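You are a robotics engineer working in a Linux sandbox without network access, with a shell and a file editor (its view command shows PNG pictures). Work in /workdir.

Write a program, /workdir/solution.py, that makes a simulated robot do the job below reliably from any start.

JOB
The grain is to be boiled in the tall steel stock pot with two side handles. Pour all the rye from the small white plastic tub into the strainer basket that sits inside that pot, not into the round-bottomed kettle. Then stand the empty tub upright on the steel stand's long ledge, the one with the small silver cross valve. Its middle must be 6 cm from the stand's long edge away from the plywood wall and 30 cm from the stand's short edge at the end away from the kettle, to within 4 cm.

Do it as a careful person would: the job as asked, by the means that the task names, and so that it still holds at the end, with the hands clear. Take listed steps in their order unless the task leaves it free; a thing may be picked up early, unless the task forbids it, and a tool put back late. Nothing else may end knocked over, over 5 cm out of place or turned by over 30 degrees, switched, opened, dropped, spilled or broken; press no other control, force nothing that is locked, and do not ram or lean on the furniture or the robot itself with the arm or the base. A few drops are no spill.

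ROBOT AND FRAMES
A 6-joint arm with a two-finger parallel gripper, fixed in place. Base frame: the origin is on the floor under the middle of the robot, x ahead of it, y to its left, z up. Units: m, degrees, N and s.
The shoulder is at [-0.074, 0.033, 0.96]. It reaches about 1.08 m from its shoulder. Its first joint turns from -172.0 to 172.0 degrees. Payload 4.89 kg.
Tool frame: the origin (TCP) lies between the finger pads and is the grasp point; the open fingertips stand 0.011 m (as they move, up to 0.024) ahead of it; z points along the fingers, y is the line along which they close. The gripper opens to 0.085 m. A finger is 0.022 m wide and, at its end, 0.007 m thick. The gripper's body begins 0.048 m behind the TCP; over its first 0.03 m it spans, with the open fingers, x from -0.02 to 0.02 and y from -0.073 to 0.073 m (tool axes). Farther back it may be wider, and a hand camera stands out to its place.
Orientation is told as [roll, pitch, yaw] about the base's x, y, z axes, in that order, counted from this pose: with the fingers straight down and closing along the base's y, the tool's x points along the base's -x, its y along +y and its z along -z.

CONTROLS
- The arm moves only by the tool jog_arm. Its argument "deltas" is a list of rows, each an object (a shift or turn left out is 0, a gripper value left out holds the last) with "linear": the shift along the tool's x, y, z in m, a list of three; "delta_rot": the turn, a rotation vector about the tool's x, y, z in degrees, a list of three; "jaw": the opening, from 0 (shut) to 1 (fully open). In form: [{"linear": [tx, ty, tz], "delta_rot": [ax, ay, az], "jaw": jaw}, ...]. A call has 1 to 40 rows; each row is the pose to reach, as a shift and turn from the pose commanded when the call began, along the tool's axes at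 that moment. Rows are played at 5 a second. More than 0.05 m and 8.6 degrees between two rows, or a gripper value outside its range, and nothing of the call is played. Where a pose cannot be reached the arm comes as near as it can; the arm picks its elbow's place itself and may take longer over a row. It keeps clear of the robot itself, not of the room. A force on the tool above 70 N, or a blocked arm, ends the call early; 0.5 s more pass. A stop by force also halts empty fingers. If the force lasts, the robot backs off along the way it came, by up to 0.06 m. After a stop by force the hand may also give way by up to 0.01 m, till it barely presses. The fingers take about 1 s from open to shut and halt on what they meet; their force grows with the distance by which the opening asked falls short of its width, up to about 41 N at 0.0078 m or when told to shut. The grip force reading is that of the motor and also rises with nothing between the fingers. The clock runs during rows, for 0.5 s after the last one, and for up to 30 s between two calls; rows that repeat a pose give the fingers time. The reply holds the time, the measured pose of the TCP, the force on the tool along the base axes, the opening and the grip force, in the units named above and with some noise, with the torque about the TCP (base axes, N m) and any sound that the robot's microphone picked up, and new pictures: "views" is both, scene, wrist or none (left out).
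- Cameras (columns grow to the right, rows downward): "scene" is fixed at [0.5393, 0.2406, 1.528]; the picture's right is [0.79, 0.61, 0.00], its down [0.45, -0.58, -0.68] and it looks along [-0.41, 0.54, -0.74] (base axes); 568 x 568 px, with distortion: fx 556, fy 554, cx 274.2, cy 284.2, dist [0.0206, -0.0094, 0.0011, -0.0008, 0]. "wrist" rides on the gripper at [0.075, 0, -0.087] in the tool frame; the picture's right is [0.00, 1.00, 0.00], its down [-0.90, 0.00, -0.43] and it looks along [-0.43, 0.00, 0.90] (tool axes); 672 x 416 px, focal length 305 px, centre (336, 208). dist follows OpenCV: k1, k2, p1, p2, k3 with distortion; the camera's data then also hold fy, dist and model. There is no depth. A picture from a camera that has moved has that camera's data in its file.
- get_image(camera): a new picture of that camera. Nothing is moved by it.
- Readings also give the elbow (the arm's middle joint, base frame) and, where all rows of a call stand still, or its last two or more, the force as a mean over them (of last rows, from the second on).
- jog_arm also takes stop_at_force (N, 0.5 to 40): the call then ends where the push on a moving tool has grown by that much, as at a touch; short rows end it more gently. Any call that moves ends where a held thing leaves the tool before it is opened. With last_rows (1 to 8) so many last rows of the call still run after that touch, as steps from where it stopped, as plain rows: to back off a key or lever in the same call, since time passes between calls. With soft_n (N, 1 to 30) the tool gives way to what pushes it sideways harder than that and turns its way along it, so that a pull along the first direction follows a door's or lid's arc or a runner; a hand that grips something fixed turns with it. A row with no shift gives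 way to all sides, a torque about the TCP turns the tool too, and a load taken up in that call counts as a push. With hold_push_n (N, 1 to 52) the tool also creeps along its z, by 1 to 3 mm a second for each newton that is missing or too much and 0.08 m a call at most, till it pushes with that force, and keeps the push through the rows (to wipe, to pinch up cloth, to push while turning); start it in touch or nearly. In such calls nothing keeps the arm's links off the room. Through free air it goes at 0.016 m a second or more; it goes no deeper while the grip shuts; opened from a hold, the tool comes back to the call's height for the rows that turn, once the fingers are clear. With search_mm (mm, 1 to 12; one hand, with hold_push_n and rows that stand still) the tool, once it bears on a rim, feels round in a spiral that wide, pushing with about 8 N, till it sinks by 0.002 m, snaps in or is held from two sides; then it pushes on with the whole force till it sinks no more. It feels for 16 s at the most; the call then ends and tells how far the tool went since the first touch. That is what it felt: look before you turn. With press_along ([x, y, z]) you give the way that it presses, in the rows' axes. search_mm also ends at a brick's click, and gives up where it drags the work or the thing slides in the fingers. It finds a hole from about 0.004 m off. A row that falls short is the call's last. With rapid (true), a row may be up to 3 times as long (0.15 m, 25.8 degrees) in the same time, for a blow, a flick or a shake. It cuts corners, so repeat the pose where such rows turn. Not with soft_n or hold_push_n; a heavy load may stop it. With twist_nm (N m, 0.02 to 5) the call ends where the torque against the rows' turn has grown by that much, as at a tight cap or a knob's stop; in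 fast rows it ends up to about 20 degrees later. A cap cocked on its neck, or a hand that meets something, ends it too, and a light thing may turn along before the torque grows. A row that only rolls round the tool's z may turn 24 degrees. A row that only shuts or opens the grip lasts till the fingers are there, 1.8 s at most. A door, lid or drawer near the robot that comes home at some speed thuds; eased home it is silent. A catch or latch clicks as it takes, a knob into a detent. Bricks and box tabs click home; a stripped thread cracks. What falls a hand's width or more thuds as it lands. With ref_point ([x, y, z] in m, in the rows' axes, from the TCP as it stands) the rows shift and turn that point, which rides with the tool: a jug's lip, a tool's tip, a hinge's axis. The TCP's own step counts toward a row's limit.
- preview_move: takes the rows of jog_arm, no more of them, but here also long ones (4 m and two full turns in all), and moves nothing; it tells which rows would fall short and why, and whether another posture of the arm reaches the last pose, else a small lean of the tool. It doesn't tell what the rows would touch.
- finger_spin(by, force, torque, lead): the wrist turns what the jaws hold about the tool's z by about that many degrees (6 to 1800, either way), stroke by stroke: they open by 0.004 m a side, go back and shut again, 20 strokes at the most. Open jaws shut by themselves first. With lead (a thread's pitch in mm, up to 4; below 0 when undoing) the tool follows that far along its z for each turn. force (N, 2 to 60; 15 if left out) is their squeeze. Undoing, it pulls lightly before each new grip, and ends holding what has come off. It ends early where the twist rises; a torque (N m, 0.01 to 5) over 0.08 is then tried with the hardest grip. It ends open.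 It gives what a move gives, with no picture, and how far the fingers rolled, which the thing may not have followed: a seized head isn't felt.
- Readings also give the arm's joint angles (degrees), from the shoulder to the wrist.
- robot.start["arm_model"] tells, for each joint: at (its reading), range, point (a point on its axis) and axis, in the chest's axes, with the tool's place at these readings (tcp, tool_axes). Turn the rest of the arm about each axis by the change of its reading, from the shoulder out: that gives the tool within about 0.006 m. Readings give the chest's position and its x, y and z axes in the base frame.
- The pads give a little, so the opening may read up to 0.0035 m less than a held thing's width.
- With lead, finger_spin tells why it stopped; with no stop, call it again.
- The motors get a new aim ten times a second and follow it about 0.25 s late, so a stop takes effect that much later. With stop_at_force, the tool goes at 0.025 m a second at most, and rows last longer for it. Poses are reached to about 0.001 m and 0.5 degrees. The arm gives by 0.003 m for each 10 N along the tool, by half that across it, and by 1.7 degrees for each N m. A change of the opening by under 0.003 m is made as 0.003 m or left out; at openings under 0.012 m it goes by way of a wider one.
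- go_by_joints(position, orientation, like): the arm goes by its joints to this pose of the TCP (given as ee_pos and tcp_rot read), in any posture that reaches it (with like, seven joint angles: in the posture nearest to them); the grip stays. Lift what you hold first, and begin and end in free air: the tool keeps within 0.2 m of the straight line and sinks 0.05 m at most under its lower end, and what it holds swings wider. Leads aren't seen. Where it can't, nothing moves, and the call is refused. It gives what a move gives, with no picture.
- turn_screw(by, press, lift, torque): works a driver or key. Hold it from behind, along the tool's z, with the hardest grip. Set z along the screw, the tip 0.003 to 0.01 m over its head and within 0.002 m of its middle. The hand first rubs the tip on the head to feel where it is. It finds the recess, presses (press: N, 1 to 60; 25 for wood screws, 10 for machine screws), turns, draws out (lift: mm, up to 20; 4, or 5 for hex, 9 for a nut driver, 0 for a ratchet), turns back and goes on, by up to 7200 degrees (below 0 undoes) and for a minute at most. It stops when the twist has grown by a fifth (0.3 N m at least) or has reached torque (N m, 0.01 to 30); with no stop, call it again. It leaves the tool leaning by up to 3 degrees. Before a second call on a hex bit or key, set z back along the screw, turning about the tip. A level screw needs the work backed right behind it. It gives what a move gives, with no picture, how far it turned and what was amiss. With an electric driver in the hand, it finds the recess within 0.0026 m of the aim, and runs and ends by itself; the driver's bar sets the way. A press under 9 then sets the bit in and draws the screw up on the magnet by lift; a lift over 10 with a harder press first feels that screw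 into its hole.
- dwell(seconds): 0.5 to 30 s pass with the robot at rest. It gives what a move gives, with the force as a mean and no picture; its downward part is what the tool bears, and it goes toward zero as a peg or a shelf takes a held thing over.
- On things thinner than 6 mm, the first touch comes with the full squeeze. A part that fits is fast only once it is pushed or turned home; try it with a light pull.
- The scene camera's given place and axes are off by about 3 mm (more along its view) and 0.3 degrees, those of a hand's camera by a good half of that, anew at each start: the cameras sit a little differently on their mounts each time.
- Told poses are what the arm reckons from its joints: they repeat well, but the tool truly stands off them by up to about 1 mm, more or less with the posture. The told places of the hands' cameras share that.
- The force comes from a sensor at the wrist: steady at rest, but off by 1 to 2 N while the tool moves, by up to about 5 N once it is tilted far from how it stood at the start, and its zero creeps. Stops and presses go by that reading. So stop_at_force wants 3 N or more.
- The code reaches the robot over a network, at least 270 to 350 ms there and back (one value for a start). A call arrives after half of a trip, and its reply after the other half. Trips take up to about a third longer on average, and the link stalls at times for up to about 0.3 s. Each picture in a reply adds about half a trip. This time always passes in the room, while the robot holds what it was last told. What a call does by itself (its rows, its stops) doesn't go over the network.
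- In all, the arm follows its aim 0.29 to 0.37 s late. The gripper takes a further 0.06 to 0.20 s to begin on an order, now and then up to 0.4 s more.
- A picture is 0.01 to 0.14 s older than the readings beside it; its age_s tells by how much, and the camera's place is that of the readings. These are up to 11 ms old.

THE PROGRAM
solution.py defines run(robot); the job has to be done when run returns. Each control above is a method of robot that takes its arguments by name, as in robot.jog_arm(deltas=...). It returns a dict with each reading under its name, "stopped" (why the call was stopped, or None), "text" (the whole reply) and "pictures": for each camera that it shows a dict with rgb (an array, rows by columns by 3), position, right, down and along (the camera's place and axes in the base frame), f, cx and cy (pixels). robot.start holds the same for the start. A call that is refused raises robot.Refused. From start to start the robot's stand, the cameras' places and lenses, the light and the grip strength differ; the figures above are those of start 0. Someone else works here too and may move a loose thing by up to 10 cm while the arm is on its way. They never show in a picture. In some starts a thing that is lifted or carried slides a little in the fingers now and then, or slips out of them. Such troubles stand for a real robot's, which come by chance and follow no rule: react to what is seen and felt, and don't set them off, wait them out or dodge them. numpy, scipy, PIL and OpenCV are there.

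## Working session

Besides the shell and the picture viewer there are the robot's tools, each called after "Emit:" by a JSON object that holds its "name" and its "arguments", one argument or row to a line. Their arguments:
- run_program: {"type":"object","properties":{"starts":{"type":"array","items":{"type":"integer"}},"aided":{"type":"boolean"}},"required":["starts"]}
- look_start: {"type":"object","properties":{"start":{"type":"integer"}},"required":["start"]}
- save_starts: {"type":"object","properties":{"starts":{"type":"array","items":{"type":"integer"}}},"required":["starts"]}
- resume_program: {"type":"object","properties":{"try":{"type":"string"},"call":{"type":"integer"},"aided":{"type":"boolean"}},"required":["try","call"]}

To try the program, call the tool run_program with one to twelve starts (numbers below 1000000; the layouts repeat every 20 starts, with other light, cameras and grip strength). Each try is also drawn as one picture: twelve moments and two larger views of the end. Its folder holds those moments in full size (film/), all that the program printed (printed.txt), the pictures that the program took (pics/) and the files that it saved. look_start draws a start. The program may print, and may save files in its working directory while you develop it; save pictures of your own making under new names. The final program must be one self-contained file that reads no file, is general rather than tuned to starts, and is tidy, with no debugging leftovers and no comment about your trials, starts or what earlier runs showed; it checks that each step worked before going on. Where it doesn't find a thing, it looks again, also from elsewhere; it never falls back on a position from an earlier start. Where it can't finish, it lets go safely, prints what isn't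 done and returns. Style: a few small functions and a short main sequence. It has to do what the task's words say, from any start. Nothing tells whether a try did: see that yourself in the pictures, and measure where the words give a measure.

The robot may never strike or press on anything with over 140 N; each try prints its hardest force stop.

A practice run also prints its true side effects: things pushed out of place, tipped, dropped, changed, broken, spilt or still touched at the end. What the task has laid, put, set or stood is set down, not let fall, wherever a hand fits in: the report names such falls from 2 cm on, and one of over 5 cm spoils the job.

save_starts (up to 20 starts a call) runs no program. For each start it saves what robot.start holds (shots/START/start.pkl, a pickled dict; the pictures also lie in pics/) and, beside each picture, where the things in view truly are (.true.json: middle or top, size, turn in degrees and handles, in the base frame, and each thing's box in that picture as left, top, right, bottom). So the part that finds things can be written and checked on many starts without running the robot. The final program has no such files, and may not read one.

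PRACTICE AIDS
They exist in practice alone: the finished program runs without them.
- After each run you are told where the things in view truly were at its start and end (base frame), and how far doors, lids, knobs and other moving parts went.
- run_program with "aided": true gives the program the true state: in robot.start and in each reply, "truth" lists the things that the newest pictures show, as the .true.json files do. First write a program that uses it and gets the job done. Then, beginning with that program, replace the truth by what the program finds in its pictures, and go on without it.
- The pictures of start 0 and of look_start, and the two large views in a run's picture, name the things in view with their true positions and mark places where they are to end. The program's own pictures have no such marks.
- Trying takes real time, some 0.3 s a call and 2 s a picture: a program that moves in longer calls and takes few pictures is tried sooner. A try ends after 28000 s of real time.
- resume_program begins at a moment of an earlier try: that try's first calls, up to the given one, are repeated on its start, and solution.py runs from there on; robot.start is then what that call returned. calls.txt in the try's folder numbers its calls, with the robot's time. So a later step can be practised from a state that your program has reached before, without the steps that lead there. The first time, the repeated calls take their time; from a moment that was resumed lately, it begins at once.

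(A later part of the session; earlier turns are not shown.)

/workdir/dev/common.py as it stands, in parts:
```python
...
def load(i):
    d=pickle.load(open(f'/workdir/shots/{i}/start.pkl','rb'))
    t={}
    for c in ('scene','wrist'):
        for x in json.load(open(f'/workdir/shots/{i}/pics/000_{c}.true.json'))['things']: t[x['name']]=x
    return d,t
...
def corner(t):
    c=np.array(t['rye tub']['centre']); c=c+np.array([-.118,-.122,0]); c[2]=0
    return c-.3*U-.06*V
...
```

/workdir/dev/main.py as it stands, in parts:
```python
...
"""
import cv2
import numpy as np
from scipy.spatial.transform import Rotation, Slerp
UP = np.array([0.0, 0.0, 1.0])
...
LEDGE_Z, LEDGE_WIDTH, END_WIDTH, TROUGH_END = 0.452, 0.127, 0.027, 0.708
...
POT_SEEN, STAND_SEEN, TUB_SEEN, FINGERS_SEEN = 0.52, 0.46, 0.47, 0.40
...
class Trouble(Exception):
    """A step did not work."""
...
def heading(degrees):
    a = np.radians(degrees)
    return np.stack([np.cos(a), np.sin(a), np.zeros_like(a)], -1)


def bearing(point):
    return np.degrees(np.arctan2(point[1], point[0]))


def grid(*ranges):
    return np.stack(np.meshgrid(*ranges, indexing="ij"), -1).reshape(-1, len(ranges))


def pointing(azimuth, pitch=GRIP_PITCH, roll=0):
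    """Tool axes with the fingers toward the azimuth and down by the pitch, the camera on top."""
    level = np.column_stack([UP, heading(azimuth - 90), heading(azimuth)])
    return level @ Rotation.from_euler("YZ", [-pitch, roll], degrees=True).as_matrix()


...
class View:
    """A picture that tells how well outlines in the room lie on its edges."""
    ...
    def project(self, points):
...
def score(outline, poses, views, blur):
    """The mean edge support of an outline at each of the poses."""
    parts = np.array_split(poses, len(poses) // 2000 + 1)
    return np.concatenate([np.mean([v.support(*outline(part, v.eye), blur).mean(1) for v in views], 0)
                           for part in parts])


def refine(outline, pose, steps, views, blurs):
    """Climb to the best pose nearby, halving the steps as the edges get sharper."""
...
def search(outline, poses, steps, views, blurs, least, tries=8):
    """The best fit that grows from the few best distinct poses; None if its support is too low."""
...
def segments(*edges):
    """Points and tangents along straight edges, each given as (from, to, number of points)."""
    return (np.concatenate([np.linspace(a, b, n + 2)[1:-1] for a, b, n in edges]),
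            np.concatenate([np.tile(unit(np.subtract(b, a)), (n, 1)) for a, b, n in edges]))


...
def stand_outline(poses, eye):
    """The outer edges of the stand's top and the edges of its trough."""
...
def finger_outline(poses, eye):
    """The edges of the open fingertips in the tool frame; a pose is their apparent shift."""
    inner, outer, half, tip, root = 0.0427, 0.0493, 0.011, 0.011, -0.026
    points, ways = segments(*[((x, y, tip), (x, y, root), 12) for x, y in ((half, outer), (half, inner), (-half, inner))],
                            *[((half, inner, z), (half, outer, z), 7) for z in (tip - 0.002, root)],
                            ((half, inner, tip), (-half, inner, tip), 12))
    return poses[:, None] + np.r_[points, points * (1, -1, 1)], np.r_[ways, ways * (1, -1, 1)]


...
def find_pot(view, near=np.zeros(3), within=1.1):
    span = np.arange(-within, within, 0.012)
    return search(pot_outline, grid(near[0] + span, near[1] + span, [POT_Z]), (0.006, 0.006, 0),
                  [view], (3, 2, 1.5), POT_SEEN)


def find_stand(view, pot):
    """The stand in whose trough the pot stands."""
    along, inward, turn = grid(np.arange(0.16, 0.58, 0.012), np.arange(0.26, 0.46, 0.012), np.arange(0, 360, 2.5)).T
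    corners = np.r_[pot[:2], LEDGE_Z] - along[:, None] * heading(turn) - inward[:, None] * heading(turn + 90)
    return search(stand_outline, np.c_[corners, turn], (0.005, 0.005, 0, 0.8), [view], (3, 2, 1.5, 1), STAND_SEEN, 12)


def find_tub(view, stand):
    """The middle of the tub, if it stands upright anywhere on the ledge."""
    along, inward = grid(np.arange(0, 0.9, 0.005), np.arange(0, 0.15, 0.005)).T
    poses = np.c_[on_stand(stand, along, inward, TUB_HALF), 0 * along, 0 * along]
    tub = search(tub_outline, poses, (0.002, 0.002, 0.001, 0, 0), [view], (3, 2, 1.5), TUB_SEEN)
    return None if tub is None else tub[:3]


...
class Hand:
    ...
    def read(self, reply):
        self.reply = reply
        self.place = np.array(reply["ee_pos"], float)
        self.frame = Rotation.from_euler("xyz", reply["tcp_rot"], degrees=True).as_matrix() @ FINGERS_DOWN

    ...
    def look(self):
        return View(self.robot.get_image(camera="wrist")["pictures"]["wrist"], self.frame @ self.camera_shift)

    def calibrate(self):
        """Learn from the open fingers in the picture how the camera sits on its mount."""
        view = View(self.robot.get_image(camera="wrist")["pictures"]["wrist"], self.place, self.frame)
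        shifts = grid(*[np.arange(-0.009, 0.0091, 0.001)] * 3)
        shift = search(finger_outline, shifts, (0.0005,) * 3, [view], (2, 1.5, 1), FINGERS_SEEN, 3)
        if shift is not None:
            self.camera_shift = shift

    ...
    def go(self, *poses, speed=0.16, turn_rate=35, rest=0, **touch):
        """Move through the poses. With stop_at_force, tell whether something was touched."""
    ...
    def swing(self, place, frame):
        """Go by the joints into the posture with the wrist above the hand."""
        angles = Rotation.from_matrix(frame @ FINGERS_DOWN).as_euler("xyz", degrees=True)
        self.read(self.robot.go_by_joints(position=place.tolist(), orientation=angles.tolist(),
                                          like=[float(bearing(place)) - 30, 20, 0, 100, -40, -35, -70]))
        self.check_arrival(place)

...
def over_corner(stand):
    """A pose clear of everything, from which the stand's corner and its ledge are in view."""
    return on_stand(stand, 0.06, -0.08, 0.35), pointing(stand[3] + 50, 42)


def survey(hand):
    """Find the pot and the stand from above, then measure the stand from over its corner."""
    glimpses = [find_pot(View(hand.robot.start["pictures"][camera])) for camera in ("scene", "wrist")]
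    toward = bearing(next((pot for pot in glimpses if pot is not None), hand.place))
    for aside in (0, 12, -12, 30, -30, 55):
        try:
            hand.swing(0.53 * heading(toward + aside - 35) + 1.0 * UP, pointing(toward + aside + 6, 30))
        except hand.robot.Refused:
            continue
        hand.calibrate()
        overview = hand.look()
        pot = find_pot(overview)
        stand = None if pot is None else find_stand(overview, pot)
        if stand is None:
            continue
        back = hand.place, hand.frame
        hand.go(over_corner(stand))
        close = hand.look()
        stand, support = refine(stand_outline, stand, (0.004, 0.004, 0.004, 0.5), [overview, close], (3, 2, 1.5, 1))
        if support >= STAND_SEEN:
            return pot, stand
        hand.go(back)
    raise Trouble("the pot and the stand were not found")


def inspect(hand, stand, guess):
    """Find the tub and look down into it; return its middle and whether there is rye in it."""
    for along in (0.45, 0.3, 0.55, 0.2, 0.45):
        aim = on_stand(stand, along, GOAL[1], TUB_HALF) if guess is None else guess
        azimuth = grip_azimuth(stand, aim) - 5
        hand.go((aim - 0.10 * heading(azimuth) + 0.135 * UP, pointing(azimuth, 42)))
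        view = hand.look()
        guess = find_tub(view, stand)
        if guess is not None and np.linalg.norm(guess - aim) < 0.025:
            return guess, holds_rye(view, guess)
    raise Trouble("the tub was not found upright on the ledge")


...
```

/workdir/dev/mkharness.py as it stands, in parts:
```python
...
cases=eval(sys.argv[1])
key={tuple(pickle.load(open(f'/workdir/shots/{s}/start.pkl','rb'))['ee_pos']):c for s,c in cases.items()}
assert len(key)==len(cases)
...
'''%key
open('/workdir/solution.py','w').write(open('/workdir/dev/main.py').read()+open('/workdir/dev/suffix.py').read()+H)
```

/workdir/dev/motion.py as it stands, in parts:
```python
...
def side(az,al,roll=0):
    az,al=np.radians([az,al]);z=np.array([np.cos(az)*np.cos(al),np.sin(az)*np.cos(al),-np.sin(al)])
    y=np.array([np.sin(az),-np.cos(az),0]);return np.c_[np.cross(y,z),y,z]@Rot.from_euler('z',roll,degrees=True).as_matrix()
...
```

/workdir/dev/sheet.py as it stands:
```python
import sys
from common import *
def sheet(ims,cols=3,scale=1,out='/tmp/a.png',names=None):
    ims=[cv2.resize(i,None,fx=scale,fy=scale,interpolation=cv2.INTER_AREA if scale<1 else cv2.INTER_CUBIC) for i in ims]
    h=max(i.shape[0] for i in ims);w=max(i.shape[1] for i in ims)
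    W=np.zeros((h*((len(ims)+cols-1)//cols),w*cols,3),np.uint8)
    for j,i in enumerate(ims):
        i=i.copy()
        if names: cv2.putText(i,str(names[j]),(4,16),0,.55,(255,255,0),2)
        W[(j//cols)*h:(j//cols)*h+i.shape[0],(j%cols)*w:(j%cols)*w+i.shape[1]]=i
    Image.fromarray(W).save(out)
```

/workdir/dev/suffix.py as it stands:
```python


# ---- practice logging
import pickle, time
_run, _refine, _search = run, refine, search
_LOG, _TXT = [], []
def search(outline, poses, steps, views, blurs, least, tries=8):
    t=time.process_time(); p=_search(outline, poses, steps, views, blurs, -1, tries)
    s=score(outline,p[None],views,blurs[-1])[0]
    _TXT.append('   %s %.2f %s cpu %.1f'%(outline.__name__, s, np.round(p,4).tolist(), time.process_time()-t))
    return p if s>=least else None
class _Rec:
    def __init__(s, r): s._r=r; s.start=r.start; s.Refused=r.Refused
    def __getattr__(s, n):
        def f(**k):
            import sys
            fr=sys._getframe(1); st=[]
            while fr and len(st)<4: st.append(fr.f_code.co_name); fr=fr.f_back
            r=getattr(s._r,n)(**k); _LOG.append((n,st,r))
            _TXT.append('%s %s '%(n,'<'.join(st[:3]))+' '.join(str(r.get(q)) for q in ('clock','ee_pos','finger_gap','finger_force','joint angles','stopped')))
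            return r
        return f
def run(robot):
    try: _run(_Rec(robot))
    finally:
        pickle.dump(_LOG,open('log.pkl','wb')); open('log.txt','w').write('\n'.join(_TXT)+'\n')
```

```bash
cd /workdir && python - <<'E'
s=open('dev/main.py').read()
i=s.index('def find_stand(view, pot):'); j=s.index('def find_tub(view')
s=s[:i]+'''def find_stand(view, pot):
    """The stand in whose trough the pot stands, with its ledge on the robot's side."""
    along, inward, turn = grid(np.arange(0.16, 0.58, 0.012), np.arange(0.26, 0.46, 0.012),
                               bearing(pot) - 90 + np.arange(-80, 80, 2.0)).T
    corners = np.r_[pot[:2], LEDGE_Z] - along[:, None] * heading(turn) - inward[:, None] * heading(turn + 90)
    return search(stand_outline, np.c_[corners, turn], (0.005, 0.005, 0, 0.8), [view], (3, 2, 1.5, 1), STAND_SEEN, 12)


'''+s[j:]
i=s.index('def survey(hand):'); j=s.index('def inspect(')
s=s[:i]+'''def look_from_above(hand, toward):
    hand.swing(0.53 * heading(toward - 35) + 1.0 * UP, pointing(toward + 6, 30))
    hand.calibrate()
    return hand.look()


def sight_pot(hand):
    """A first sight of the pot: in the pictures at hand, else by looking round."""
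    ahead = bearing(hand.place)
    at_hand = (View(hand.robot.start["pictures"][camera]) for camera in ("scene", "wrist"))
    for view in chain(at_hand, (look_from_above(hand, ahead + aside) for aside in (0, -30, 30))):
        pot = find_pot(view)
        if pot is not None:
            return pot
    raise Trouble("the pot was not found")


def survey(hand):
    """Find the pot and the stand from above, then measure the stand from over its corner."""
    toward = bearing(sight_pot(hand))
    for aside in (0, 8, -8, 16, 0):
        overview = look_from_above(hand, toward + aside)
        pot = find_pot(overview)
        stand = None if pot is None else find_stand(overview, pot)
        toward = toward if pot is None else bearing(pot)
        if stand is None:
            continue
        back = hand.place, hand.frame
        hand.go(over_corner(stand))
        views = [overview, hand.look()]
        stand, support = refine(stand_outline, stand, (0.004, 0.004, 0.004, 0.5), views, (3, 2, 1.5, 1))
        if support >= STAND_SEEN:
            return pot, stand
        hand.go(back)
    raise Trouble("the stand was not found")


'''+s[j:]
s=s.replace('import cv2\n','from itertools import chain\n\nimport cv2\n')
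s=s.replace('''    points, ways = segments(*[((x, y, tip), (x, y, root), 12) for x, y in ((half, outer), (half, inner), (-half, inner))],
''','''    corners = (half, outer), (half, inner), (-half, inner)
    points, ways = segments(*[((x, y, tip), (x, y, root), 12) for x, y in corners],
''')
open('dev/main.py','w').write(s)
E
cat > dev/t8.py <<'E'
import sys,glob,pickle,numpy as np,cv2
sys.path.insert(0,'/workdir/dev')
import main as M
for d in sorted(glob.glob('/workdir/runs/008_start*')+glob.glob('/workdir/runs/01[02]_start*')):
    log=pickle.load(open(d+'/log.pkl','rb')); L=open(d+'/log.txt').read().splitlines()
    arr=lambda l:np.array(eval(l[l.index('['):l.index(']')+1]))
    sh=[arr(l) for l in L if 'finger_outline' in l][0]; st0=[arr(l) for l in L if 'stand_outline' in l][0]
    pot=[arr(l) for l in L if 'pot_outline' in l][2]
    fr=lambda r:M.Rotation.from_euler('xyz',r['tcp_rot'],degrees=True).as_matrix()@M.FINGERS_DOWN
    ov=M.View(log[2][2]['pictures']['wrist'],fr(log[0][2])@sh)
    st=M.find_stand(ov,pot)
    along, inward, turn = M.grid(np.arange(0.16, 0.58, 0.012), np.arange(0.26, 0.46, 0.012), M.bearing(pot) - 90 + np.arange(-80, 80, 2.0)).T
    corners = np.r_[pot[:2], M.LEDGE_Z] - along[:, None] * M.heading(turn) - inward[:, None] * M.heading(turn + 90)
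    P=np.c_[corners,turn]; res=[]
    for keep in (np.abs(turn-45)>20,np.linalg.norm(corners-st0[:3],axis=1)>.08):
        p=M.search(M.stand_outline,P[keep],(0.005, 0.005, 0, 0.8), [ov], (3, 2, 1.5, 1),-1,12)
        res.append('%.2f@%.0fmm'%(M.score(M.stand_outline,p[None],[ov],1)[0],1e3*np.linalg.norm(p[:3]-st0[:3])))
    print(d.split('start')[1],'%.2f'%M.score(M.stand_outline,st[None],[ov],1)[0],'d%.0f'%(1e3*np.linalg.norm(st[:3]-st0[:3])),*res,end=' | ')
E
python dev/t8.py
```

```text
12 0.69 d0 0.20@623mm 0.68@0mm | 20 0.55 d0 0.20@631mm 0.55@0mm | 21 0.55 d1 0.23@561mm 0.55@0mm | 23 0.64 d0 0.23@617mm 0.38@84mm | 25 0.63 d1 0.19@592mm 0.39@88mm | 28 0.65 d0 0.22@529mm 0.43@129mm | 39 0.62 d0 0.22@556mm 0.37@110mm | 5 0.64 d1 0.23@546mm 0.44@126mm | 7 0.63 d0 0.20@860mm 0.63@1mm | 8 0.71 d0 0.23@940mm 0.40@114mm | 105 0.63 d0 0.24@553mm 0.41@128mm | 106 0.60 d0 0.21@554mm 0.43@29mm | 116 0.56 d0 0.21@536mm 0.36@129mm | 13 0.55 d0 0.19@546mm 0.54@2mm | 133 0.62 d1 0.18@572mm 0.62@1mm | 14 0.66 d0 0.21@559mm 0.43@127mm | 15 0.64 d0 0.22@531mm 0.44@129mm | 16 0.61 d0 0.20@544mm 0.43@126mm | 17 0.63 d0 0.20@573mm 0.42@113mm | 19 0.51 d0 0.24@523mm 0.35@127mm | 26 0.70 d0 0.22@576mm 0.70@0mm | 37 0.65 d0 0.22@537mm 0.65@0mm | 40 0.61 d0 0.22@571mm 0.60@1mm | 41 0.55 d1 0.18@1085mm 0.40@131mm | 42 0.62 d0 0.23@539mm 0.41@127mm | 43 0.59 d0 0.23@578mm 0.58@0mm | 44 0.60 d1 0.20@520mm 0.60@1mm | 45 0.65 d0 0.24@547mm 0.38@108mm | 46 0.64 d1 0.26@550mm 0.54@6mm | 47 0.61 d0 0.18@1158mm 0.61@0mm | 48 0.61 d0 0.24@533mm 0.35@112mm | 49 0.62 d0 0.22@588mm 0.62@1mm | 50 0.62 d0 0.25@1062mm 0.62@0mm | 51 0.62 d0 0.19@550mm 0.39@87mm | 
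```

```bash
cd /workdir && python - <<'E'
s=open('dev/main.py').read()
i=s.index('def look_from_above('); j=s.index('        if stand is None:\n            continue')
s=s[:i]+'''def views_from_above(hand, toward, asides):
    """Swing the hand up beside each bearing in turn and yield what it sees from there."""
    for aside in asides:
        try:
            hand.swing(0.53 * heading(toward + aside - 35) + 1.0 * UP, pointing(toward + aside + 6, 30))
        except hand.robot.Refused:
            continue
        hand.calibrate()
        yield hand.look()


def sight_pot(hand):
    """A first sight of the pot: in the pictures at hand, else by looking round."""
    at_hand = (View(hand.robot.start["pictures"][camera]) for camera in ("scene", "wrist"))
    for view in chain(at_hand, views_from_above(hand, bearing(hand.place), (0, -30, 30))):
        pot = find_pot(view)
        if pot is not None:
            return pot
    raise Trouble("the pot was not found")


def survey(hand):
    """Find the pot and the stand from above, then measure the stand from over its corner."""
    for overview in views_from_above(hand, bearing(sight_pot(hand)), (0, 8, -8, 16, -16)):
        pot = find_pot(overview)
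        stand = None if pot is None else find_stand(overview, pot)
'''+s[j:]
open('dev/main.py','w').write(s)
import pickle,glob,numpy as np
B=sorted((round(float(np.degrees(np.arctan2(*pickle.load(open(d+'/start.pkl','rb'))['ee_pos'][1::-1])))),int(d.split('/')[-1])) for d in glob.glob('shots/*'))
print(B[:4],B[-4:])
E
cat > dev/mkh2.py <<'E'
import sys,pickle
cases=eval(sys.argv[1])
key={tuple(pickle.load(open(f'/workdir/shots/{s}/start.pkl','rb'))['ee_pos']):c for s,c in cases.items()}
H='''

# ---- staged misses (practice only)
CASES=%r
_sv,_fp,_fs,_ft,_fh=survey,find_pot,find_stand,find_tub,find_tub_in_hand
MISS={}
def survey(hand):
    MISS.update(CASES[tuple(hand.robot.start['ee_pos'])]); print(MISS)
    return _sv(hand)
def missing(f,name):
    def g(*a):
        r=f(*a)
        if MISS.get(name,0)>0: MISS[name]-=1; return None
        return r
    return g
find_pot,find_stand,find_tub=missing(_fp,'pot'),missing(_fs,'stand'),missing(_ft,'tub')
_sd=set_down
def set_down(hand,stand):
    global find_tub_in_hand
    find_tub_in_hand=missing(_fh,'held'); _sd(hand,stand); find_tub_in_hand=_fh
'''%key
open('/workdir/solution.py','w').write(open('/workdir/dev/main.py').read()+open('/workdir/dev/suffix.py').read()+H)
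E
```

```text
[(22, 36), (23, 15), (24, 102), (29, 11)] [(107, 131), (108, 135), (109, 28), (111, 111)]
```

```bash
cd /workdir && sed -i 's/bearing(hand.place), (0, -30, 30))/bearing(hand.place), (0, 30, -30, 60, -60))/' dev/main.py && python dev/mkh2.py "{36:{'pot':2},111:{'pot':4},10:{'stand':4},11:{'tub':4},12:{'held':9}}"
```

```text
(no output)
```

Emit:
{"name": "run_program", "arguments": {
  "starts": [36,111,10,11,12],
  "aided": true
}}

```text
start 36: the program ran to its end; ended at 102 s after 45 calls; force stops 0; side effects: none; picture: runs/013_start36/film.png
truly, at the start (base frame, m): rye tub middle [0.422, 0.738, 0.512], turned -45.0 degrees; big strainer basket middle [0.056, 0.783, 0.552], turned -45.0 degrees; kettle stand ledge top [0.422, 0.738, 0.452], turned -45.0 degrees
truly, at the end (base frame, m): rye tub middle [0.313, 0.619, 0.512], turned -28.0 degrees; big strainer basket middle [0.056, 0.783, 0.552], turned -45.0 degrees; kettle stand ledge top [0.422, 0.738, 0.452], turned -45.0 degrees; small cross valve middle [0.216, 0.525, 0.508], turned to 0.0 degrees (shut 0.0, open 180.0)
truly, parts that move: small cross valve turns from 0 (shut) to 180 (open) degrees: 0 at the start, 0 to 0 on the way, 0 at the end; red steam valve turns from 0 (shut) to 180 (open) degrees: 0 at the start, 0 to 0 on the way, 0 at the end; basket bail turns from 0 (shut) to 180 (open) degrees: -0 at the start, -0 to -0 on the way, -0 at the end
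{'pot': 2}
Done: the rye is poured and the empty tub stands at its place.

start 111: the program ran to its end; ended at 92 s after 42 calls; force stops 0; side effects: none; picture: runs/013_start111/film.png
truly, at the start (base frame, m): rye tub middle [0.422, 0.738, 0.512], turned -45.0 degrees; big strainer basket middle [0.056, 0.783, 0.552], turned -45.0 degrees
truly, at the end (base frame, m): rye tub middle [0.314, 0.621, 0.512], turned -37.0 degrees; big strainer basket middle [0.056, 0.783, 0.552], turned -45.0 degrees; kettle stand ledge top [0.422, 0.738, 0.452], turned -45.0 degrees; small cross valve middle [0.216, 0.525, 0.508], turned to 0.0 degrees (shut 0.0, open 180.0)
truly, parts that move: basket bail turns from 0 (shut) to 180 (open) degrees: -0 at the start, -0 to -0 on the way, -0 at the end; small cross valve turns from 0 (shut) to 180 (open) degrees: 0 at the start, 0 to 0 on the way, 0 at the end; red steam valve turns from 0 (shut) to 180 (open) degrees: 0 at the start, 0 to 0 on the way, 0 at the end
{'pot': 4}
Done: the rye is poured and the empty tub stands at its place.

start 10: the program ran to its end; ended at 23 s after 15 calls; force stops 0; side effects: none; picture: runs/013_start10/film.png
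truly, at the start (base frame, m): rye tub middle [0.457, 0.702, 0.512], turned -45.0 degrees; big strainer basket middle [0.091, 0.747, 0.552], turned -45.0 degrees
truly, at the end (base frame, m): rye tub middle [0.457, 0.702, 0.512], turned -45.0 degrees; big strainer basket middle [0.091, 0.747, 0.552], turned -45.0 degrees
{'stand': 4}
Not done: pour the rye into the basket and stand the empty tub at its place; the stand was not found.

start 11: the program ran to its end; ended at 93 s after 41 calls; force stops 0; side effects: none; picture: runs/013_start11/film.png
truly, at the start (base frame, m): rye tub middle [0.422, 0.738, 0.512], turned -45.0 degrees; big strainer basket middle [0.056, 0.783, 0.552], turned -45.0 degrees
truly, at the end (base frame, m): rye tub middle [0.312, 0.618, 0.512], turned -38.0 degrees; big strainer basket middle [0.056, 0.783, 0.552], turned -45.0 degrees; kettle stand ledge top [0.422, 0.738, 0.452], turned -45.0 degrees; small cross valve middle [0.216, 0.525, 0.508], turned to 0.0 degrees (shut 0.0, open 180.0)
truly, parts that move: small cross valve turns from 0 (shut) to 180 (open) degrees: 0 at the start, 0 to 0 on the way, 0 at the end; red steam valve turns from 0 (shut) to 180 (open) degrees: 0 at the start, 0 to 0 on the way, 0 at the end; basket bail turns from 0 (shut) to 180 (open) degrees: -0 at the start, -0 to -0 on the way, -0 at the end
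{'tub': 4}
Done: the rye is poured and the empty tub stands at its place.

start 12: the program ran to its end; ended at 81 s after 33 calls; force stops 0; side effects: none; picture: runs/013_start12/film.png
truly, at the start (base frame, m): rye tub middle [0.386, 0.773, 0.512], turned -45.0 degrees; big strainer basket middle [0.02, 0.818, 0.552], turned -45.0 degrees; kettle stand ledge top [0.386, 0.773, 0.452], turned -45.0 degrees
truly, at the end (base frame, m): rye tub middle [0.274, 0.656, 0.512], turned -29.0 degrees; big strainer basket middle [0.02, 0.818, 0.552], turned -45.0 degrees; kettle stand ledge top [0.386, 0.773, 0.452], turned -45.0 degrees; small cross valve middle [0.18, 0.561, 0.508], turned to 0.0 degrees (shut 0.0, open 180.0)
truly, parts that move: small cross valve turns from 0 (shut) to 180 (open) degrees: 0 at the start, 0 to 0 on the way, 0 at the end; red steam valve turns from 0 (shut) to 180 (open) degrees: 0 at the start, 0 to 0 on the way, 0 at the end; basket bail turns from 0 (shut) to 180 (open) degrees: -0 at the start, -0 to -0 on the way, -0 at the end
{'held': 9}
Done: the rye is poured and the empty tub stands at its place.
```

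```bash
cd /workdir && for s in 10 36 111; do echo == $s; grep -E 'pot_out|stand_out|go_by' runs/013_start$s/log.txt | cut -c1-150; done; grep -A9 'go<set_down' runs/013_start12/log.txt | head -9 | cut -c1-130
```

```text
== 10
   pot_outline 0.87 [0.1, 0.7435, 0.802] cpu 0.8
go_by_joints swing<views_from_above<survey 4.5 [0.359, 0.3893, 0.9997] 0.0852 0.0 [8.6, 12.3, 0.0, 112.8, -37.5, -31.4, -69.6] None
   pot_outline 0.85 [0.091, 0.751, 0.802] cpu 0.6
   stand_outline 0.61 [0.1715, 0.3292, 0.452, 44.7911] cpu 0.8
go_by_joints swing<views_from_above<survey 8.4 [0.3021, 0.436, 0.9998] 0.0852 0.1 [18.1, 12.6, 0.0, 111.6, -36.2, -32.0, -67.3] None
   pot_outline 0.86 [0.091, 0.751, 0.802] cpu 0.7
   stand_outline 0.54 [0.1707, 0.3292, 0.452, 44.7911] cpu 1.0
go_by_joints swing<views_from_above<survey 12.8 [0.4099, 0.3357, 0.9998] 0.0852 0.2 [-1.0, 12.7, 0.0, 113.3, -39.8, -30.9, -73.3] None
   pot_outline 0.65 [0.094, 0.7525, 0.802] cpu 0.7
   stand_outline 0.58 [0.1736, 0.3288, 0.452, 44.8797] cpu 1.1
go_by_joints swing<views_from_above<survey 17.4 [0.238, 0.4739, 1.0] 0.0852 0.1 [27.5, 12.8, 0.0, 110.7, -34.7, -32.6, -64.5] None
   pot_outline 0.83 [0.0925, 0.7495, 0.802] cpu 0.8
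   stand_outline 0.52 [0.1702, 0.3302, 0.452, 44.7644] cpu 0.8
go_by_joints swing<views_from_above<survey 22.0 [0.4527, 0.276, 1.0002] 0.0852 0.1 [-10.4, 12.8, 0.0, 113.8, -41.6, -30.4, -76.2] None
   pot_outline 0.49 [0.094, 0.754, 0.802] cpu 0.7
== 36
   pot_outline 0.56 [0.052, 0.778, 0.802] cpu 1.1
   pot_outline 0.26 [0.616, -0.0905, 0.802] cpu 0.7
go_by_joints swing<views_from_above<sight_pot 5.9 [0.5158, -0.121, 1.0004] 0.0853 0.0 [-61.6, 15.7, 0.0, 113.1, -50.1, -30.1, -88.8] None
   pot_outline 0.24 [0.673, -0.152, 0.802] cpu 0.9
go_by_joints swing<views_from_above<sight_pot 9.9 [0.5075, 0.153, 0.9998] 0.0853 0.1 [-27.6, 13.1, 0.0, 114.4, -44.4, -30.4, -80.7] None
   pot_outline 0.23 [1.057, 0.31, 0.802] cpu 0.7
go_by_joints swing<views_from_above<sight_pot 15.2 [0.3871, -0.362, 1.0003] 0.0853 0.1 [-92.6, 19.2, 0.0, 108.8, -53.1, -30.3, -91.2] None
   pot_outline 0.28 [0.6535, -0.2165, 0.802] cpu 0.7
go_by_joints swing<views_from_above<sight_pot 21.1 [0.3633, 0.3867, 0.9997] 0.0853 0.1 [8.0, 12.6, 0.0, 112.5, -38.1, -31.4, -70.1] None
   pot_outline 0.81 [0.0565, 0.7855, 0.802] cpu 0.8
go_by_joints swing<views_from_above<survey 24.4 [0.3348, 0.411, 0.9999] 0.0853 0.1 [12.8, 12.5, 0.0, 112.1, -37.2, -31.7, -68.8] None
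   pot_outline 0.84 [0.055, 0.7855, 0.802] cpu 0.9
   stand_outline 0.58 [0.138, 0.3618, 0.452, 44.9947] cpu 1.1
   pot_outline 0.57 [0.0525, 0.7785, 0.802] cpu 0.1
== 111
   pot_outline 0.89 [0.052, 0.775, 0.802] cpu 0.8
   pot_outline 0.72 [0.0535, 0.7825, 0.802] cpu 0.6
go_by_joints swing<views_from_above<sight_pot 5.6 [0.1282, 0.5141, 0.9996] 0.0851 0.0 [41.8, 13.9, 0.0, 108.9, -33.2, -32.8, -62.1] None
   pot_outline 0.79 [0.055, 0.7855, 0.802] cpu 0.6
go_by_joints swing<views_from_above<sight_pot 9.1 [-0.1461, 0.509, 1.0] 0.0851 0.0 [74.6, 16.8, 0.0, 103.7, -31.5, -34.3, -57.4] None
   pot_outline 0.19 [0.0535, 0.778, 0.802] cpu 0.7
go_by_joints swing<views_from_above<sight_pot 13.6 [0.3685, 0.381, 1.0004] 0.0851 0.0 [7.1, 12.5, 0.0, 112.5, -38.6, -31.6, -71.0] None
   pot_outline 0.73 [0.0565, 0.7855, 0.802] cpu 0.7
go_by_joints swing<views_from_above<survey 16.7 [0.3344, 0.4115, 1.0002] 0.0851 0.0 [13.0, 12.3, 0.0, 112.2, -37.0, -32.0, -68.4] None
   pot_outline 0.78 [0.055, 0.7855, 0.802] cpu 0.8
   stand_outline 0.64 [0.137, 0.3635, 0.452, 44.9947] cpu 0.9
   pot_outline 0.89 [0.051, 0.7755, 0.802] cpu 0.1
jog_arm go<set_down<set_down 63.4 [0.2766, 0.6564, 0.5354] 0.0752 21.3 [42.5, 76.7, 0.0, 85.0, 42.9, -32.6, -25.4] None
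get_image look<find_tub_in_hand<g None None None None None None
   tub_outline 0.76 [0.2757, 0.6588, 0.5349, -0.0037, 0.0037] cpu 0.3
jog_arm go<set_down<set_down 66.0 [0.2738, 0.6543, 0.5182] 0.0752 22.2 [42.5, 78.8, 0.0, 83.9, 43.9, -32.6, -25.4] None
jog_arm go<set_down<set_down 67.9 [0.2744, 0.6547, 0.5131] 0.0752 21.7 [42.5, 79.5, 0.0, 83.3, 44.0, -32.6, -25.4] stopped in row 
get_image look<find_tub_in_hand<g None None None None None None
   tub_outline 0.74 [0.2734, 0.6569, 0.5121, -0.0004, -0.0002] cpu 0.3
jog_arm set_jaw<withdraw<do_job 70.6 [0.2744, 0.6547, 0.5131] 0.0853 0.0 [42.5, 79.5, 0.0, 83.3, 44.0, -32.6, -25.4] None
jog_arm go<withdraw<do_job 74.1 [0.2989, 0.551, 0.6398] 0.0853 0.1 [30.0, 62.9, 0.0, 101.7, 31.9, -22.3, -40.7] None
```

```bash
cd /workdir && sed -i 's/(0, 8, -8, 16, -16))/(0, 6, -6, 12, 0))/; s/(0, 30, -30, 60, -60))/(0, 30, -30, 60, -60, 90))/' dev/main.py && cp dev/main.py solution.py && python -c "import solution" && awk 'length>120' solution.py; grep -nE 'open\(|pickle|truth|start [0-9]' solution.py; rm -rf __pycache__; md5sum solution.py
```

```text
84606dc4b2bdf7fc215edaa6c6b55854  solution.py
```

Emit:
{"name": "run_program", "arguments": {
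  "starts": [200,201,202,203,204,205,206,207,208,209,210,211]
}}

```text
start 200: the program ran to its end; ended at 81 s after 33 calls; force stops 0; side effects: none; picture: runs/014_start200/film.png
truly, at the start (base frame, m): rye tub middle [0.387, 0.773, 0.512], turned -45.0 degrees; big strainer basket middle [0.021, 0.818, 0.552], turned -45.0 degrees
truly, at the end (base frame, m): rye tub middle [0.276, 0.654, 0.512], turned -26.0 degrees; big strainer basket middle [0.021, 0.818, 0.552], turned -45.0 degrees; kettle stand ledge top [0.387, 0.773, 0.452], turned -45.0 degrees; small cross valve middle [0.18, 0.561, 0.508], turned to 0.0 degrees (shut 0.0, open 180.0)
truly, parts that move: small cross valve turns from 0 (shut) to 180 (open) degrees: 0 at the start, 0 to 0 on the way, 0 at the end; red steam valve turns from 0 (shut) to 180 (open) degrees: 0 at the start, 0 to 0 on the way, 0 at the end; basket bail turns from 0 (shut) to 180 (open) degrees: -0 at the start, -0 to -0 on the way, -0 at the end
Done: the rye is poured and the empty tub stands at its place.

start 201: the program ran to its end; ended at 81 s after 33 calls; force stops 0; side effects: none; picture: runs/014_start201/film.png
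truly, at the start (base frame, m): rye tub middle [0.457, 0.702, 0.512], turned -45.0 degrees; big strainer basket middle [0.091, 0.747, 0.552], turned -45.0 degrees
truly, at the end (base frame, m): rye tub middle [0.347, 0.585, 0.512], turned -37.0 degrees; big strainer basket middle [0.091, 0.747, 0.552], turned -45.0 degrees; kettle stand ledge top [0.457, 0.702, 0.452], turned -45.0 degrees; small cross valve middle [0.251, 0.49, 0.508], turned to 0.0 degrees (shut 0.0, open 180.0)
truly, parts that move: small cross valve turns from 0 (shut) to 180 (open) degrees: 0 at the start, 0 to 0 on the way, 0 at the end; red steam valve turns from 0 (shut) to 180 (open) degrees: 0 at the start, 0 to 0 on the way, 0 at the end; basket bail turns from 0 (shut) to 180 (open) degrees: -0 at the start, -0 to -0 on the way, -0 at the end
Done: the rye is poured and the empty tub stands at its place.

start 202: the program ran to its end; ended at 78 s after 33 calls; force stops 0; side effects: none; picture: runs/014_start202/film.png
truly, at the start (base frame, m): rye tub middle [0.422, 0.738, 0.512], turned -45.0 degrees; big strainer basket middle [0.056, 0.783, 0.552], turned -45.0 degrees
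truly, at the end (base frame, m): rye tub middle [0.311, 0.617, 0.512], turned -38.0 degrees; big strainer basket middle [0.056, 0.783, 0.552], turned -45.0 degrees; kettle stand ledge top [0.422, 0.738, 0.452], turned -45.0 degrees; small cross valve middle [0.215, 0.525, 0.508], turned to 0.0 degrees (shut 0.0, open 180.0)
truly, parts that move: small cross valve turns from 0 (shut) to 180 (open) degrees: 0 at the start, 0 to 0 on the way, 0 at the end; basket bail turns from 0 (shut) to 180 (open) degrees: -0 at the start, -0 to -0 on the way, -0 at the end
Done: the rye is poured and the empty tub stands at its place.

start 203: the program ran to its end; ended at 83 s after 33 calls; force stops 0; side effects: none; picture: runs/014_start203/film.png
truly, at the start (base frame, m): rye tub middle [0.387, 0.773, 0.512], turned -45.0 degrees; big strainer basket middle [0.021, 0.818, 0.552], turned -45.0 degrees
truly, at the end (base frame, m): rye tub middle [0.277, 0.656, 0.512], turned -37.0 degrees; big strainer basket middle [0.021, 0.818, 0.552], turned -45.0 degrees; kettle stand ledge top [0.387, 0.773, 0.452], turned -45.0 degrees; small cross valve middle [0.18, 0.561, 0.508], turned to 0.0 degrees (shut 0.0, open 180.0)
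truly, parts that move: small cross valve turns from 0 (shut) to 180 (open) degrees: 0 at the start, 0 to 0 on the way, 0 at the end; red steam valve turns from 0 (shut) to 180 (open) degrees: 0 at the start, 0 to 0 on the way, 0 at the end; basket bail turns from 0 (shut) to 180 (open) degrees: -0 at the start, -0 to -0 on the way, -0 at the end
Done: the rye is poured and the empty tub stands at its place.

start 204: the program ran to its end; ended at 81 s after 33 calls; force stops 0; side effects: none; picture: runs/014_start204/film.png
truly, at the start (base frame, m): rye tub middle [0.457, 0.702, 0.512], turned -45.0 degrees; big strainer basket middle [0.091, 0.747, 0.552], turned -45.0 degrees
truly, at the end (base frame, m): rye tub middle [0.347, 0.583, 0.512], turned -34.0 degrees; big strainer basket middle [0.091, 0.747, 0.552], turned -45.0 degrees; kettle stand ledge top [0.457, 0.702, 0.452], turned -45.0 degrees; small cross valve middle [0.251, 0.49, 0.508], turned to 0.0 degrees (shut 0.0, open 180.0)
truly, parts that move: small cross valve turns from 0 (shut) to 180 (open) degrees: 0 at the start, 0 to 0 on the way, 0 at the end; red steam valve turns from 0 (shut) to 180 (open) degrees: 0 at the start, 0 to 0 on the way, 0 at the end; basket bail turns from 0 (shut) to 180 (open) degrees: -0 at the start, -0 to -0 on the way, -0 at the end
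Done: the rye is poured and the empty tub stands at its place.

start 205: the program ran to its end; ended at 82 s after 33 calls; force stops 0; side effects: none; picture: runs/014_start205/film.png
truly, at the start (base frame, m): rye tub middle [0.422, 0.738, 0.512], turned -45.0 degrees; big strainer basket middle [0.056, 0.783, 0.552], turned -45.0 degrees
truly, at the end (base frame, m): rye tub middle [0.312, 0.619, 0.512], turned -26.0 degrees; big strainer basket middle [0.056, 0.783, 0.552], turned -45.0 degrees; kettle stand ledge top [0.422, 0.738, 0.452], turned -45.0 degrees; small cross valve middle [0.215, 0.525, 0.508], turned to 0.0 degrees (shut 0.0, open 180.0)
truly, parts that move: small cross valve turns from 0 (shut) to 180 (open) degrees: 0 at the start, 0 to 0 on the way, 0 at the end; red steam valve turns from 0 (shut) to 180 (open) degrees: 0 at the start, 0 to 0 on the way, 0 at the end; basket bail turns from 0 (shut) to 180 (open) degrees: -0 at the start, -0 to -0 on the way, -0 at the end
Done: the rye is poured and the empty tub stands at its place.

start 206: the program ran to its end; ended at 81 s after 33 calls; force stops 0; side effects: none; picture: runs/014_start206/film.png
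truly, at the start (base frame, m): rye tub middle [0.387, 0.773, 0.512], turned -45.0 degrees; big strainer basket middle [0.021, 0.818, 0.552], turned -45.0 degrees
truly, at the end (base frame, m): rye tub middle [0.272, 0.655, 0.512], turned -36.0 degrees; big strainer basket middle [0.021, 0.818, 0.552], turned -45.0 degrees; kettle stand ledge top [0.387, 0.773, 0.452], turned -45.0 degrees; small cross valve middle [0.18, 0.561, 0.508], turned to 0.0 degrees (shut 0.0, open 180.0)
truly, parts that move: small cross valve turns from 0 (shut) to 180 (open) degrees: 0 at the start, 0 to 0 on the way, 0 at the end; red steam valve turns from 0 (shut) to 180 (open) degrees: 0 at the start, 0 to 0 on the way, 0 at the end; basket bail turns from 0 (shut) to 180 (open) degrees: -0 at the start, -0 to -0 on the way, -0 at the end
Done: the rye is poured and the empty tub stands at its place.

start 207: the program ran to its end; ended at 80 s after 33 calls; force stops 0; side effects: none; picture: runs/014_start207/film.png
truly, at the start (base frame, m): rye tub middle [0.457, 0.702, 0.512], turned -45.0 degrees; big strainer basket middle [0.091, 0.747, 0.552], turned -45.0 degrees
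truly, at the end (base frame, m): rye tub middle [0.353, 0.574, 0.512], turned -26.0 degrees; big strainer basket middle [0.091, 0.747, 0.552], turned -45.0 degrees; kettle stand ledge top [0.457, 0.702, 0.452], turned -45.0 degrees; small cross valve middle [0.251, 0.49, 0.508], turned to 0.0 degrees (shut 0.0, open 180.0)
truly, parts that move: small cross valve turns from 0 (shut) to 180 (open) degrees: 0 at the start, 0 to 0 on the way, 0 at the end; red steam valve turns from 0 (shut) to 180 (open) degrees: 0 at the start, 0 to 0 on the way, 0 at the end; basket bail turns from 0 (shut) to 180 (open) degrees: -0 at the start, -0 to -0 on the way, -0 at the end
Done: the rye is poured and the empty tub stands at its place.

start 208: the program ran to its end; ended at 83 s after 33 calls; force stops 0; side effects: none; picture: runs/014_start208/film.png
truly, at the start (base frame, m): rye tub middle [0.422, 0.738, 0.512], turned -45.0 degrees; big strainer basket middle [0.056, 0.783, 0.552], turned -45.0 degrees
truly, at the end (base frame, m): rye tub middle [0.31, 0.617, 0.512], turned -37.0 degrees; big strainer basket middle [0.056, 0.783, 0.552], turned -45.0 degrees; kettle stand ledge top [0.422, 0.738, 0.452], turned -45.0 degrees; small cross valve middle [0.215, 0.525, 0.508], turned to 0.0 degrees (shut 0.0, open 180.0)
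truly, parts that move: small cross valve turns from 0 (shut) to 180 (open) degrees: 0 at the start, 0 to 0 on the way, 0 at the end; basket bail turns from 0 (shut) to 180 (open) degrees: -0 at the start, -0 to -0 on the way, -0 at the end
Done: the rye is poured and the empty tub stands at its place.

start 209: the program ran to its end; ended at 81 s after 33 calls; force stops 0; side effects: none; picture: runs/014_start209/film.png
truly, at the start (base frame, m): rye tub middle [0.387, 0.773, 0.512], turned -45.0 degrees; big strainer basket middle [0.021, 0.818, 0.552], turned -45.0 degrees
truly, at the end (base frame, m): rye tub middle [0.278, 0.656, 0.512], turned -26.0 degrees; big strainer basket middle [0.021, 0.818, 0.552], turned -45.0 degrees; kettle stand ledge top [0.387, 0.773, 0.452], turned -45.0 degrees; small cross valve middle [0.18, 0.561, 0.508], turned to 0.0 degrees (shut 0.0, open 180.0)
truly, parts that move: small cross valve turns from 0 (shut) to 180 (open) degrees: 0 at the start, 0 to 0 on the way, 0 at the end; red steam valve turns from 0 (shut) to 180 (open) degrees: 0 at the start, 0 to 0 on the way, 0 at the end; basket bail turns from 0 (shut) to 180 (open) degrees: -0 at the start, -0 to -0 on the way, -0 at the end
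Done: the rye is poured and the empty tub stands at its place.

start 210: the program ran to its end; ended at 81 s after 33 calls; force stops 0; side effects: none; picture: runs/014_start210/film.png
truly, at the start (base frame, m): rye tub middle [0.457, 0.702, 0.512], turned -45.0 degrees; big strainer basket middle [0.091, 0.747, 0.552], turned -45.0 degrees
truly, at the end (base frame, m): rye tub middle [0.347, 0.586, 0.512], turned -25.0 degrees; big strainer basket middle [0.091, 0.747, 0.552], turned -45.0 degrees; kettle stand ledge top [0.457, 0.702, 0.452], turned -45.0 degrees; small cross valve middle [0.251, 0.49, 0.508], turned to 0.0 degrees (shut 0.0, open 180.0)
truly, parts that move: small cross valve turns from 0 (shut) to 180 (open) degrees: 0 at the start, 0 to 0 on the way, 0 at the end; red steam valve turns from 0 (shut) to 180 (open) degrees: 0 at the start, 0 to 0 on the way, 0 at the end; basket bail turns from 0 (shut) to 180 (open) degrees: -0 at the start, -0 to -0 on the way, -0 at the end
Done: the rye is poured and the empty tub stands at its place.

start 211: the program ran to its end; ended at 84 s after 33 calls; force stops 0; side effects: none; picture: runs/014_start211/film.png
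truly, at the start (base frame, m): rye tub middle [0.422, 0.738, 0.512], turned -45.0 degrees; big strainer basket middle [0.056, 0.783, 0.552], turned -45.0 degrees
truly, at the end (base frame, m): rye tub middle [0.311, 0.619, 0.512], turned -26.0 degrees; big strainer basket middle [0.056, 0.783, 0.552], turned -45.0 degrees; kettle stand ledge top [0.422, 0.738, 0.452], turned -45.0 degrees; small cross valve middle [0.216, 0.525, 0.508], turned to 0.0 degrees (shut 0.0, open 180.0)
truly, parts that move: small cross valve turns from 0 (shut) to 180 (open) degrees: 0 at the start, 0 to 0 on the way, 0 at the end; red steam valve turns from 0 (shut) to 180 (open) degrees: 0 at the start, 0 to 0 on the way, 0 at the end; basket bail turns from 0 (shut) to 180 (open) degrees: -0 at the start, -0 to -0 on the way, -0 at the end
Done: the rye is poured and the empty tub stands at its place.
```

```bash
cd /workdir && tail -12 runs/014_start207/calls.txt | cut -c1-260; python - <<'E'
import sys,glob,json
sys.path.insert(0,'dev')
from sheet import *
import main as M
p=sorted(glob.glob('/workdir/runs/014_start207/pics/*wrist.png'))
def pic(f):
    j=json.load(open(f[:-4]+'.json')); j['rgb']=np.array(Image.open(f).convert('RGB')); return j
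print(json.load(open(p[2][:-4]+'.json')))
ov,cl=M.View(pic(p[2])),M.View(pic(p[3]))
pot=M.find_pot(ov); st=M.find_stand(ov,pot); print(pot,st,M.score(M.stand_outline,st[None],[ov],1))
st2,s=M.refine(M.stand_outline, st, (0.004, 0.004, 0.004, 0.5), [ov,cl], (3, 2, 1.5, 1)); print(st2,s)
ims=[]
for v in (ov,cl):
    im=v.rgb.astype(np.uint8).copy()
    x,y=v.project(M.stand_outline(st2[None],v.eye)[0][0])
    for a,b in zip(x,y): cv2.circle(im,(int(a),int(b)),1,(255,0,0),-1)
    ims.append(im)
ims+= [pic(f)['rgb'] for f in (p[-3],p[-1])]
sheet(ims,cols=2)
E
```

```text
22 52.7 s jog_arm
23 54.0 s dwell
24 61.2 s jog_arm
25 61.5 s get_image
26 64.2 s jog_arm
27 66.5 s jog_arm
28 66.9 s get_image
29 69.3 s jog_arm
30 73.2 s jog_arm
31 75.7 s jog_arm
32 76.0 s get_image
33 79.4 s jog_arm
{'position': [0.3542, 0.3551, 1.1081], 'right': [0.9998, -0.0184, 0.0005], 'down': [-0.015, -0.8259, -0.5636], 'along': [0.0107, 0.5635, -0.826], 'f': 304.6, 'cx': 336.0, 'cy': 208.0, 'age_s': 0.052}
[0.091 0.748 0.802] [ 0.1711  0.3243  0.452  44.8636] [0.5731]
[ 0.1716  0.3243  0.452  44.8636] 0.58959574
```

View /tmp/a.png

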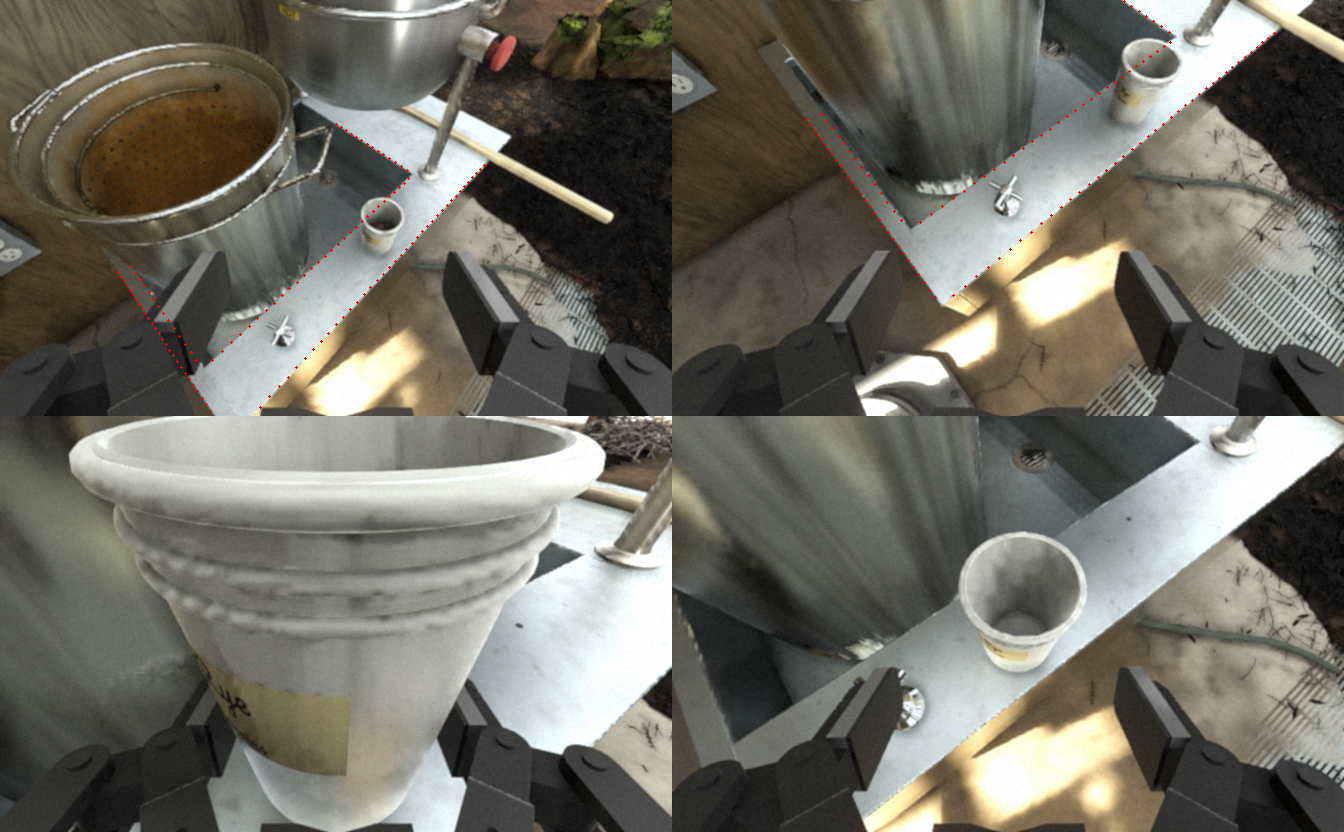

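```bash
cd /workdir && cat > dev/inhand.py <<'E'
import sys,glob,json
sys.path.insert(0,'/workdir/dev')
from sheet import *
import main as M
def pic(f):
    j=json.load(open(f[:-4]+'.json')); j['rgb']=np.array(Image.open(f).convert('RGB')); return j
class H:
    def __init__(s,p,shift=np.zeros(3)):
        A=np.array([p[k] for k in ('right','down','along')])
        a=np.arctan2(.43,.90); T=np.array([[0,1,0],[-np.cos(a),0,-np.sin(a)],[-np.sin(a),0,np.cos(a)]])
        s.frame=A.T@T; s.place=np.array(p['position'])-s.frame@[.075,0,-.087]; s.p=p; s.shift=shift
    def look(s): return M.View(s.p,s.frame@s.shift)
def analyse(d,verbose=True):
    p=sorted(glob.glob(d+'/pics/*wrist.png')); h=H(pic(p[1]))
    sh=M.search(M.finger_outline,M.grid(*[np.arange(-0.009,0.0091,0.001)]*3),(0.0005,)*3,[M.View(h.p,h.place,h.frame)],(2,1.5,1),-1,3)
    out=[]
    for f in p[8:-1]:
        h=H(pic(f),sh); keep=M.TUB_SEEN; M.TUB_SEEN=-1; m,ax=M.find_tub_in_hand(h); M.TUB_SEEN=keep
        s=M.score(M.tub_outline,np.r_[m,ax[:2]/ax[2]][None],[h.look()],2)[0]
        out.append((h,m,ax,s))
        if verbose: print(f[-13:],'tcp',h.place.round(4),'tub',m.round(4),'axis',ax.round(3),'score %.2f'%s,'pitch %.1f'%np.degrees(np.arcsin(-h.frame[2,2])))
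    return out
if __name__=='__main__': analyse(sys.argv[1])
E
python dev/inhand.py runs/014_start207; python - <<'E'
import sys,glob; sys.path.insert(0,'/workdir/dev')
from sheet import *
p=sorted(glob.glob('/workdir/runs/014_start207/pics/*wrist.png')); f=sorted(glob.glob('/workdir/runs/014_start207/film/*')); print([x[-12:] for x in f])
sheet([np.array(Image.open(x).convert('RGB')) for x in p[-3:-1]],cols=2,scale=.9)
E
```

```text
018_wrist.png tcp [0.4566 0.7    0.5146] tub [0.4559 0.7017 0.5116] axis [ 0.02  -0.006  1.   ] score 0.60 pitch 15.2
033_wrist.png tcp [0.3462 0.5824 0.5357] tub [0.3406 0.5997 0.5467] axis [-0.079  0.233  0.969] score 0.53 pitch 15.3
037_wrist.png tcp [0.3517 0.5691 0.4914] tub [0.347  0.575  0.4959] axis [0.007 0.13  0.991] score 0.58 pitch 1.1
['lm/00_0s.png', 'lm/01_5s.png', 'm/02_11s.png', 'm/03_25s.png', 'm/04_29s.png', 'm/05_37s.png', 'm/06_48s.png', 'm/07_54s.png', 'm/08_61s.png', 'm/09_73s.png', 'm/10_79s.png', 'm/11_80s.png']
```

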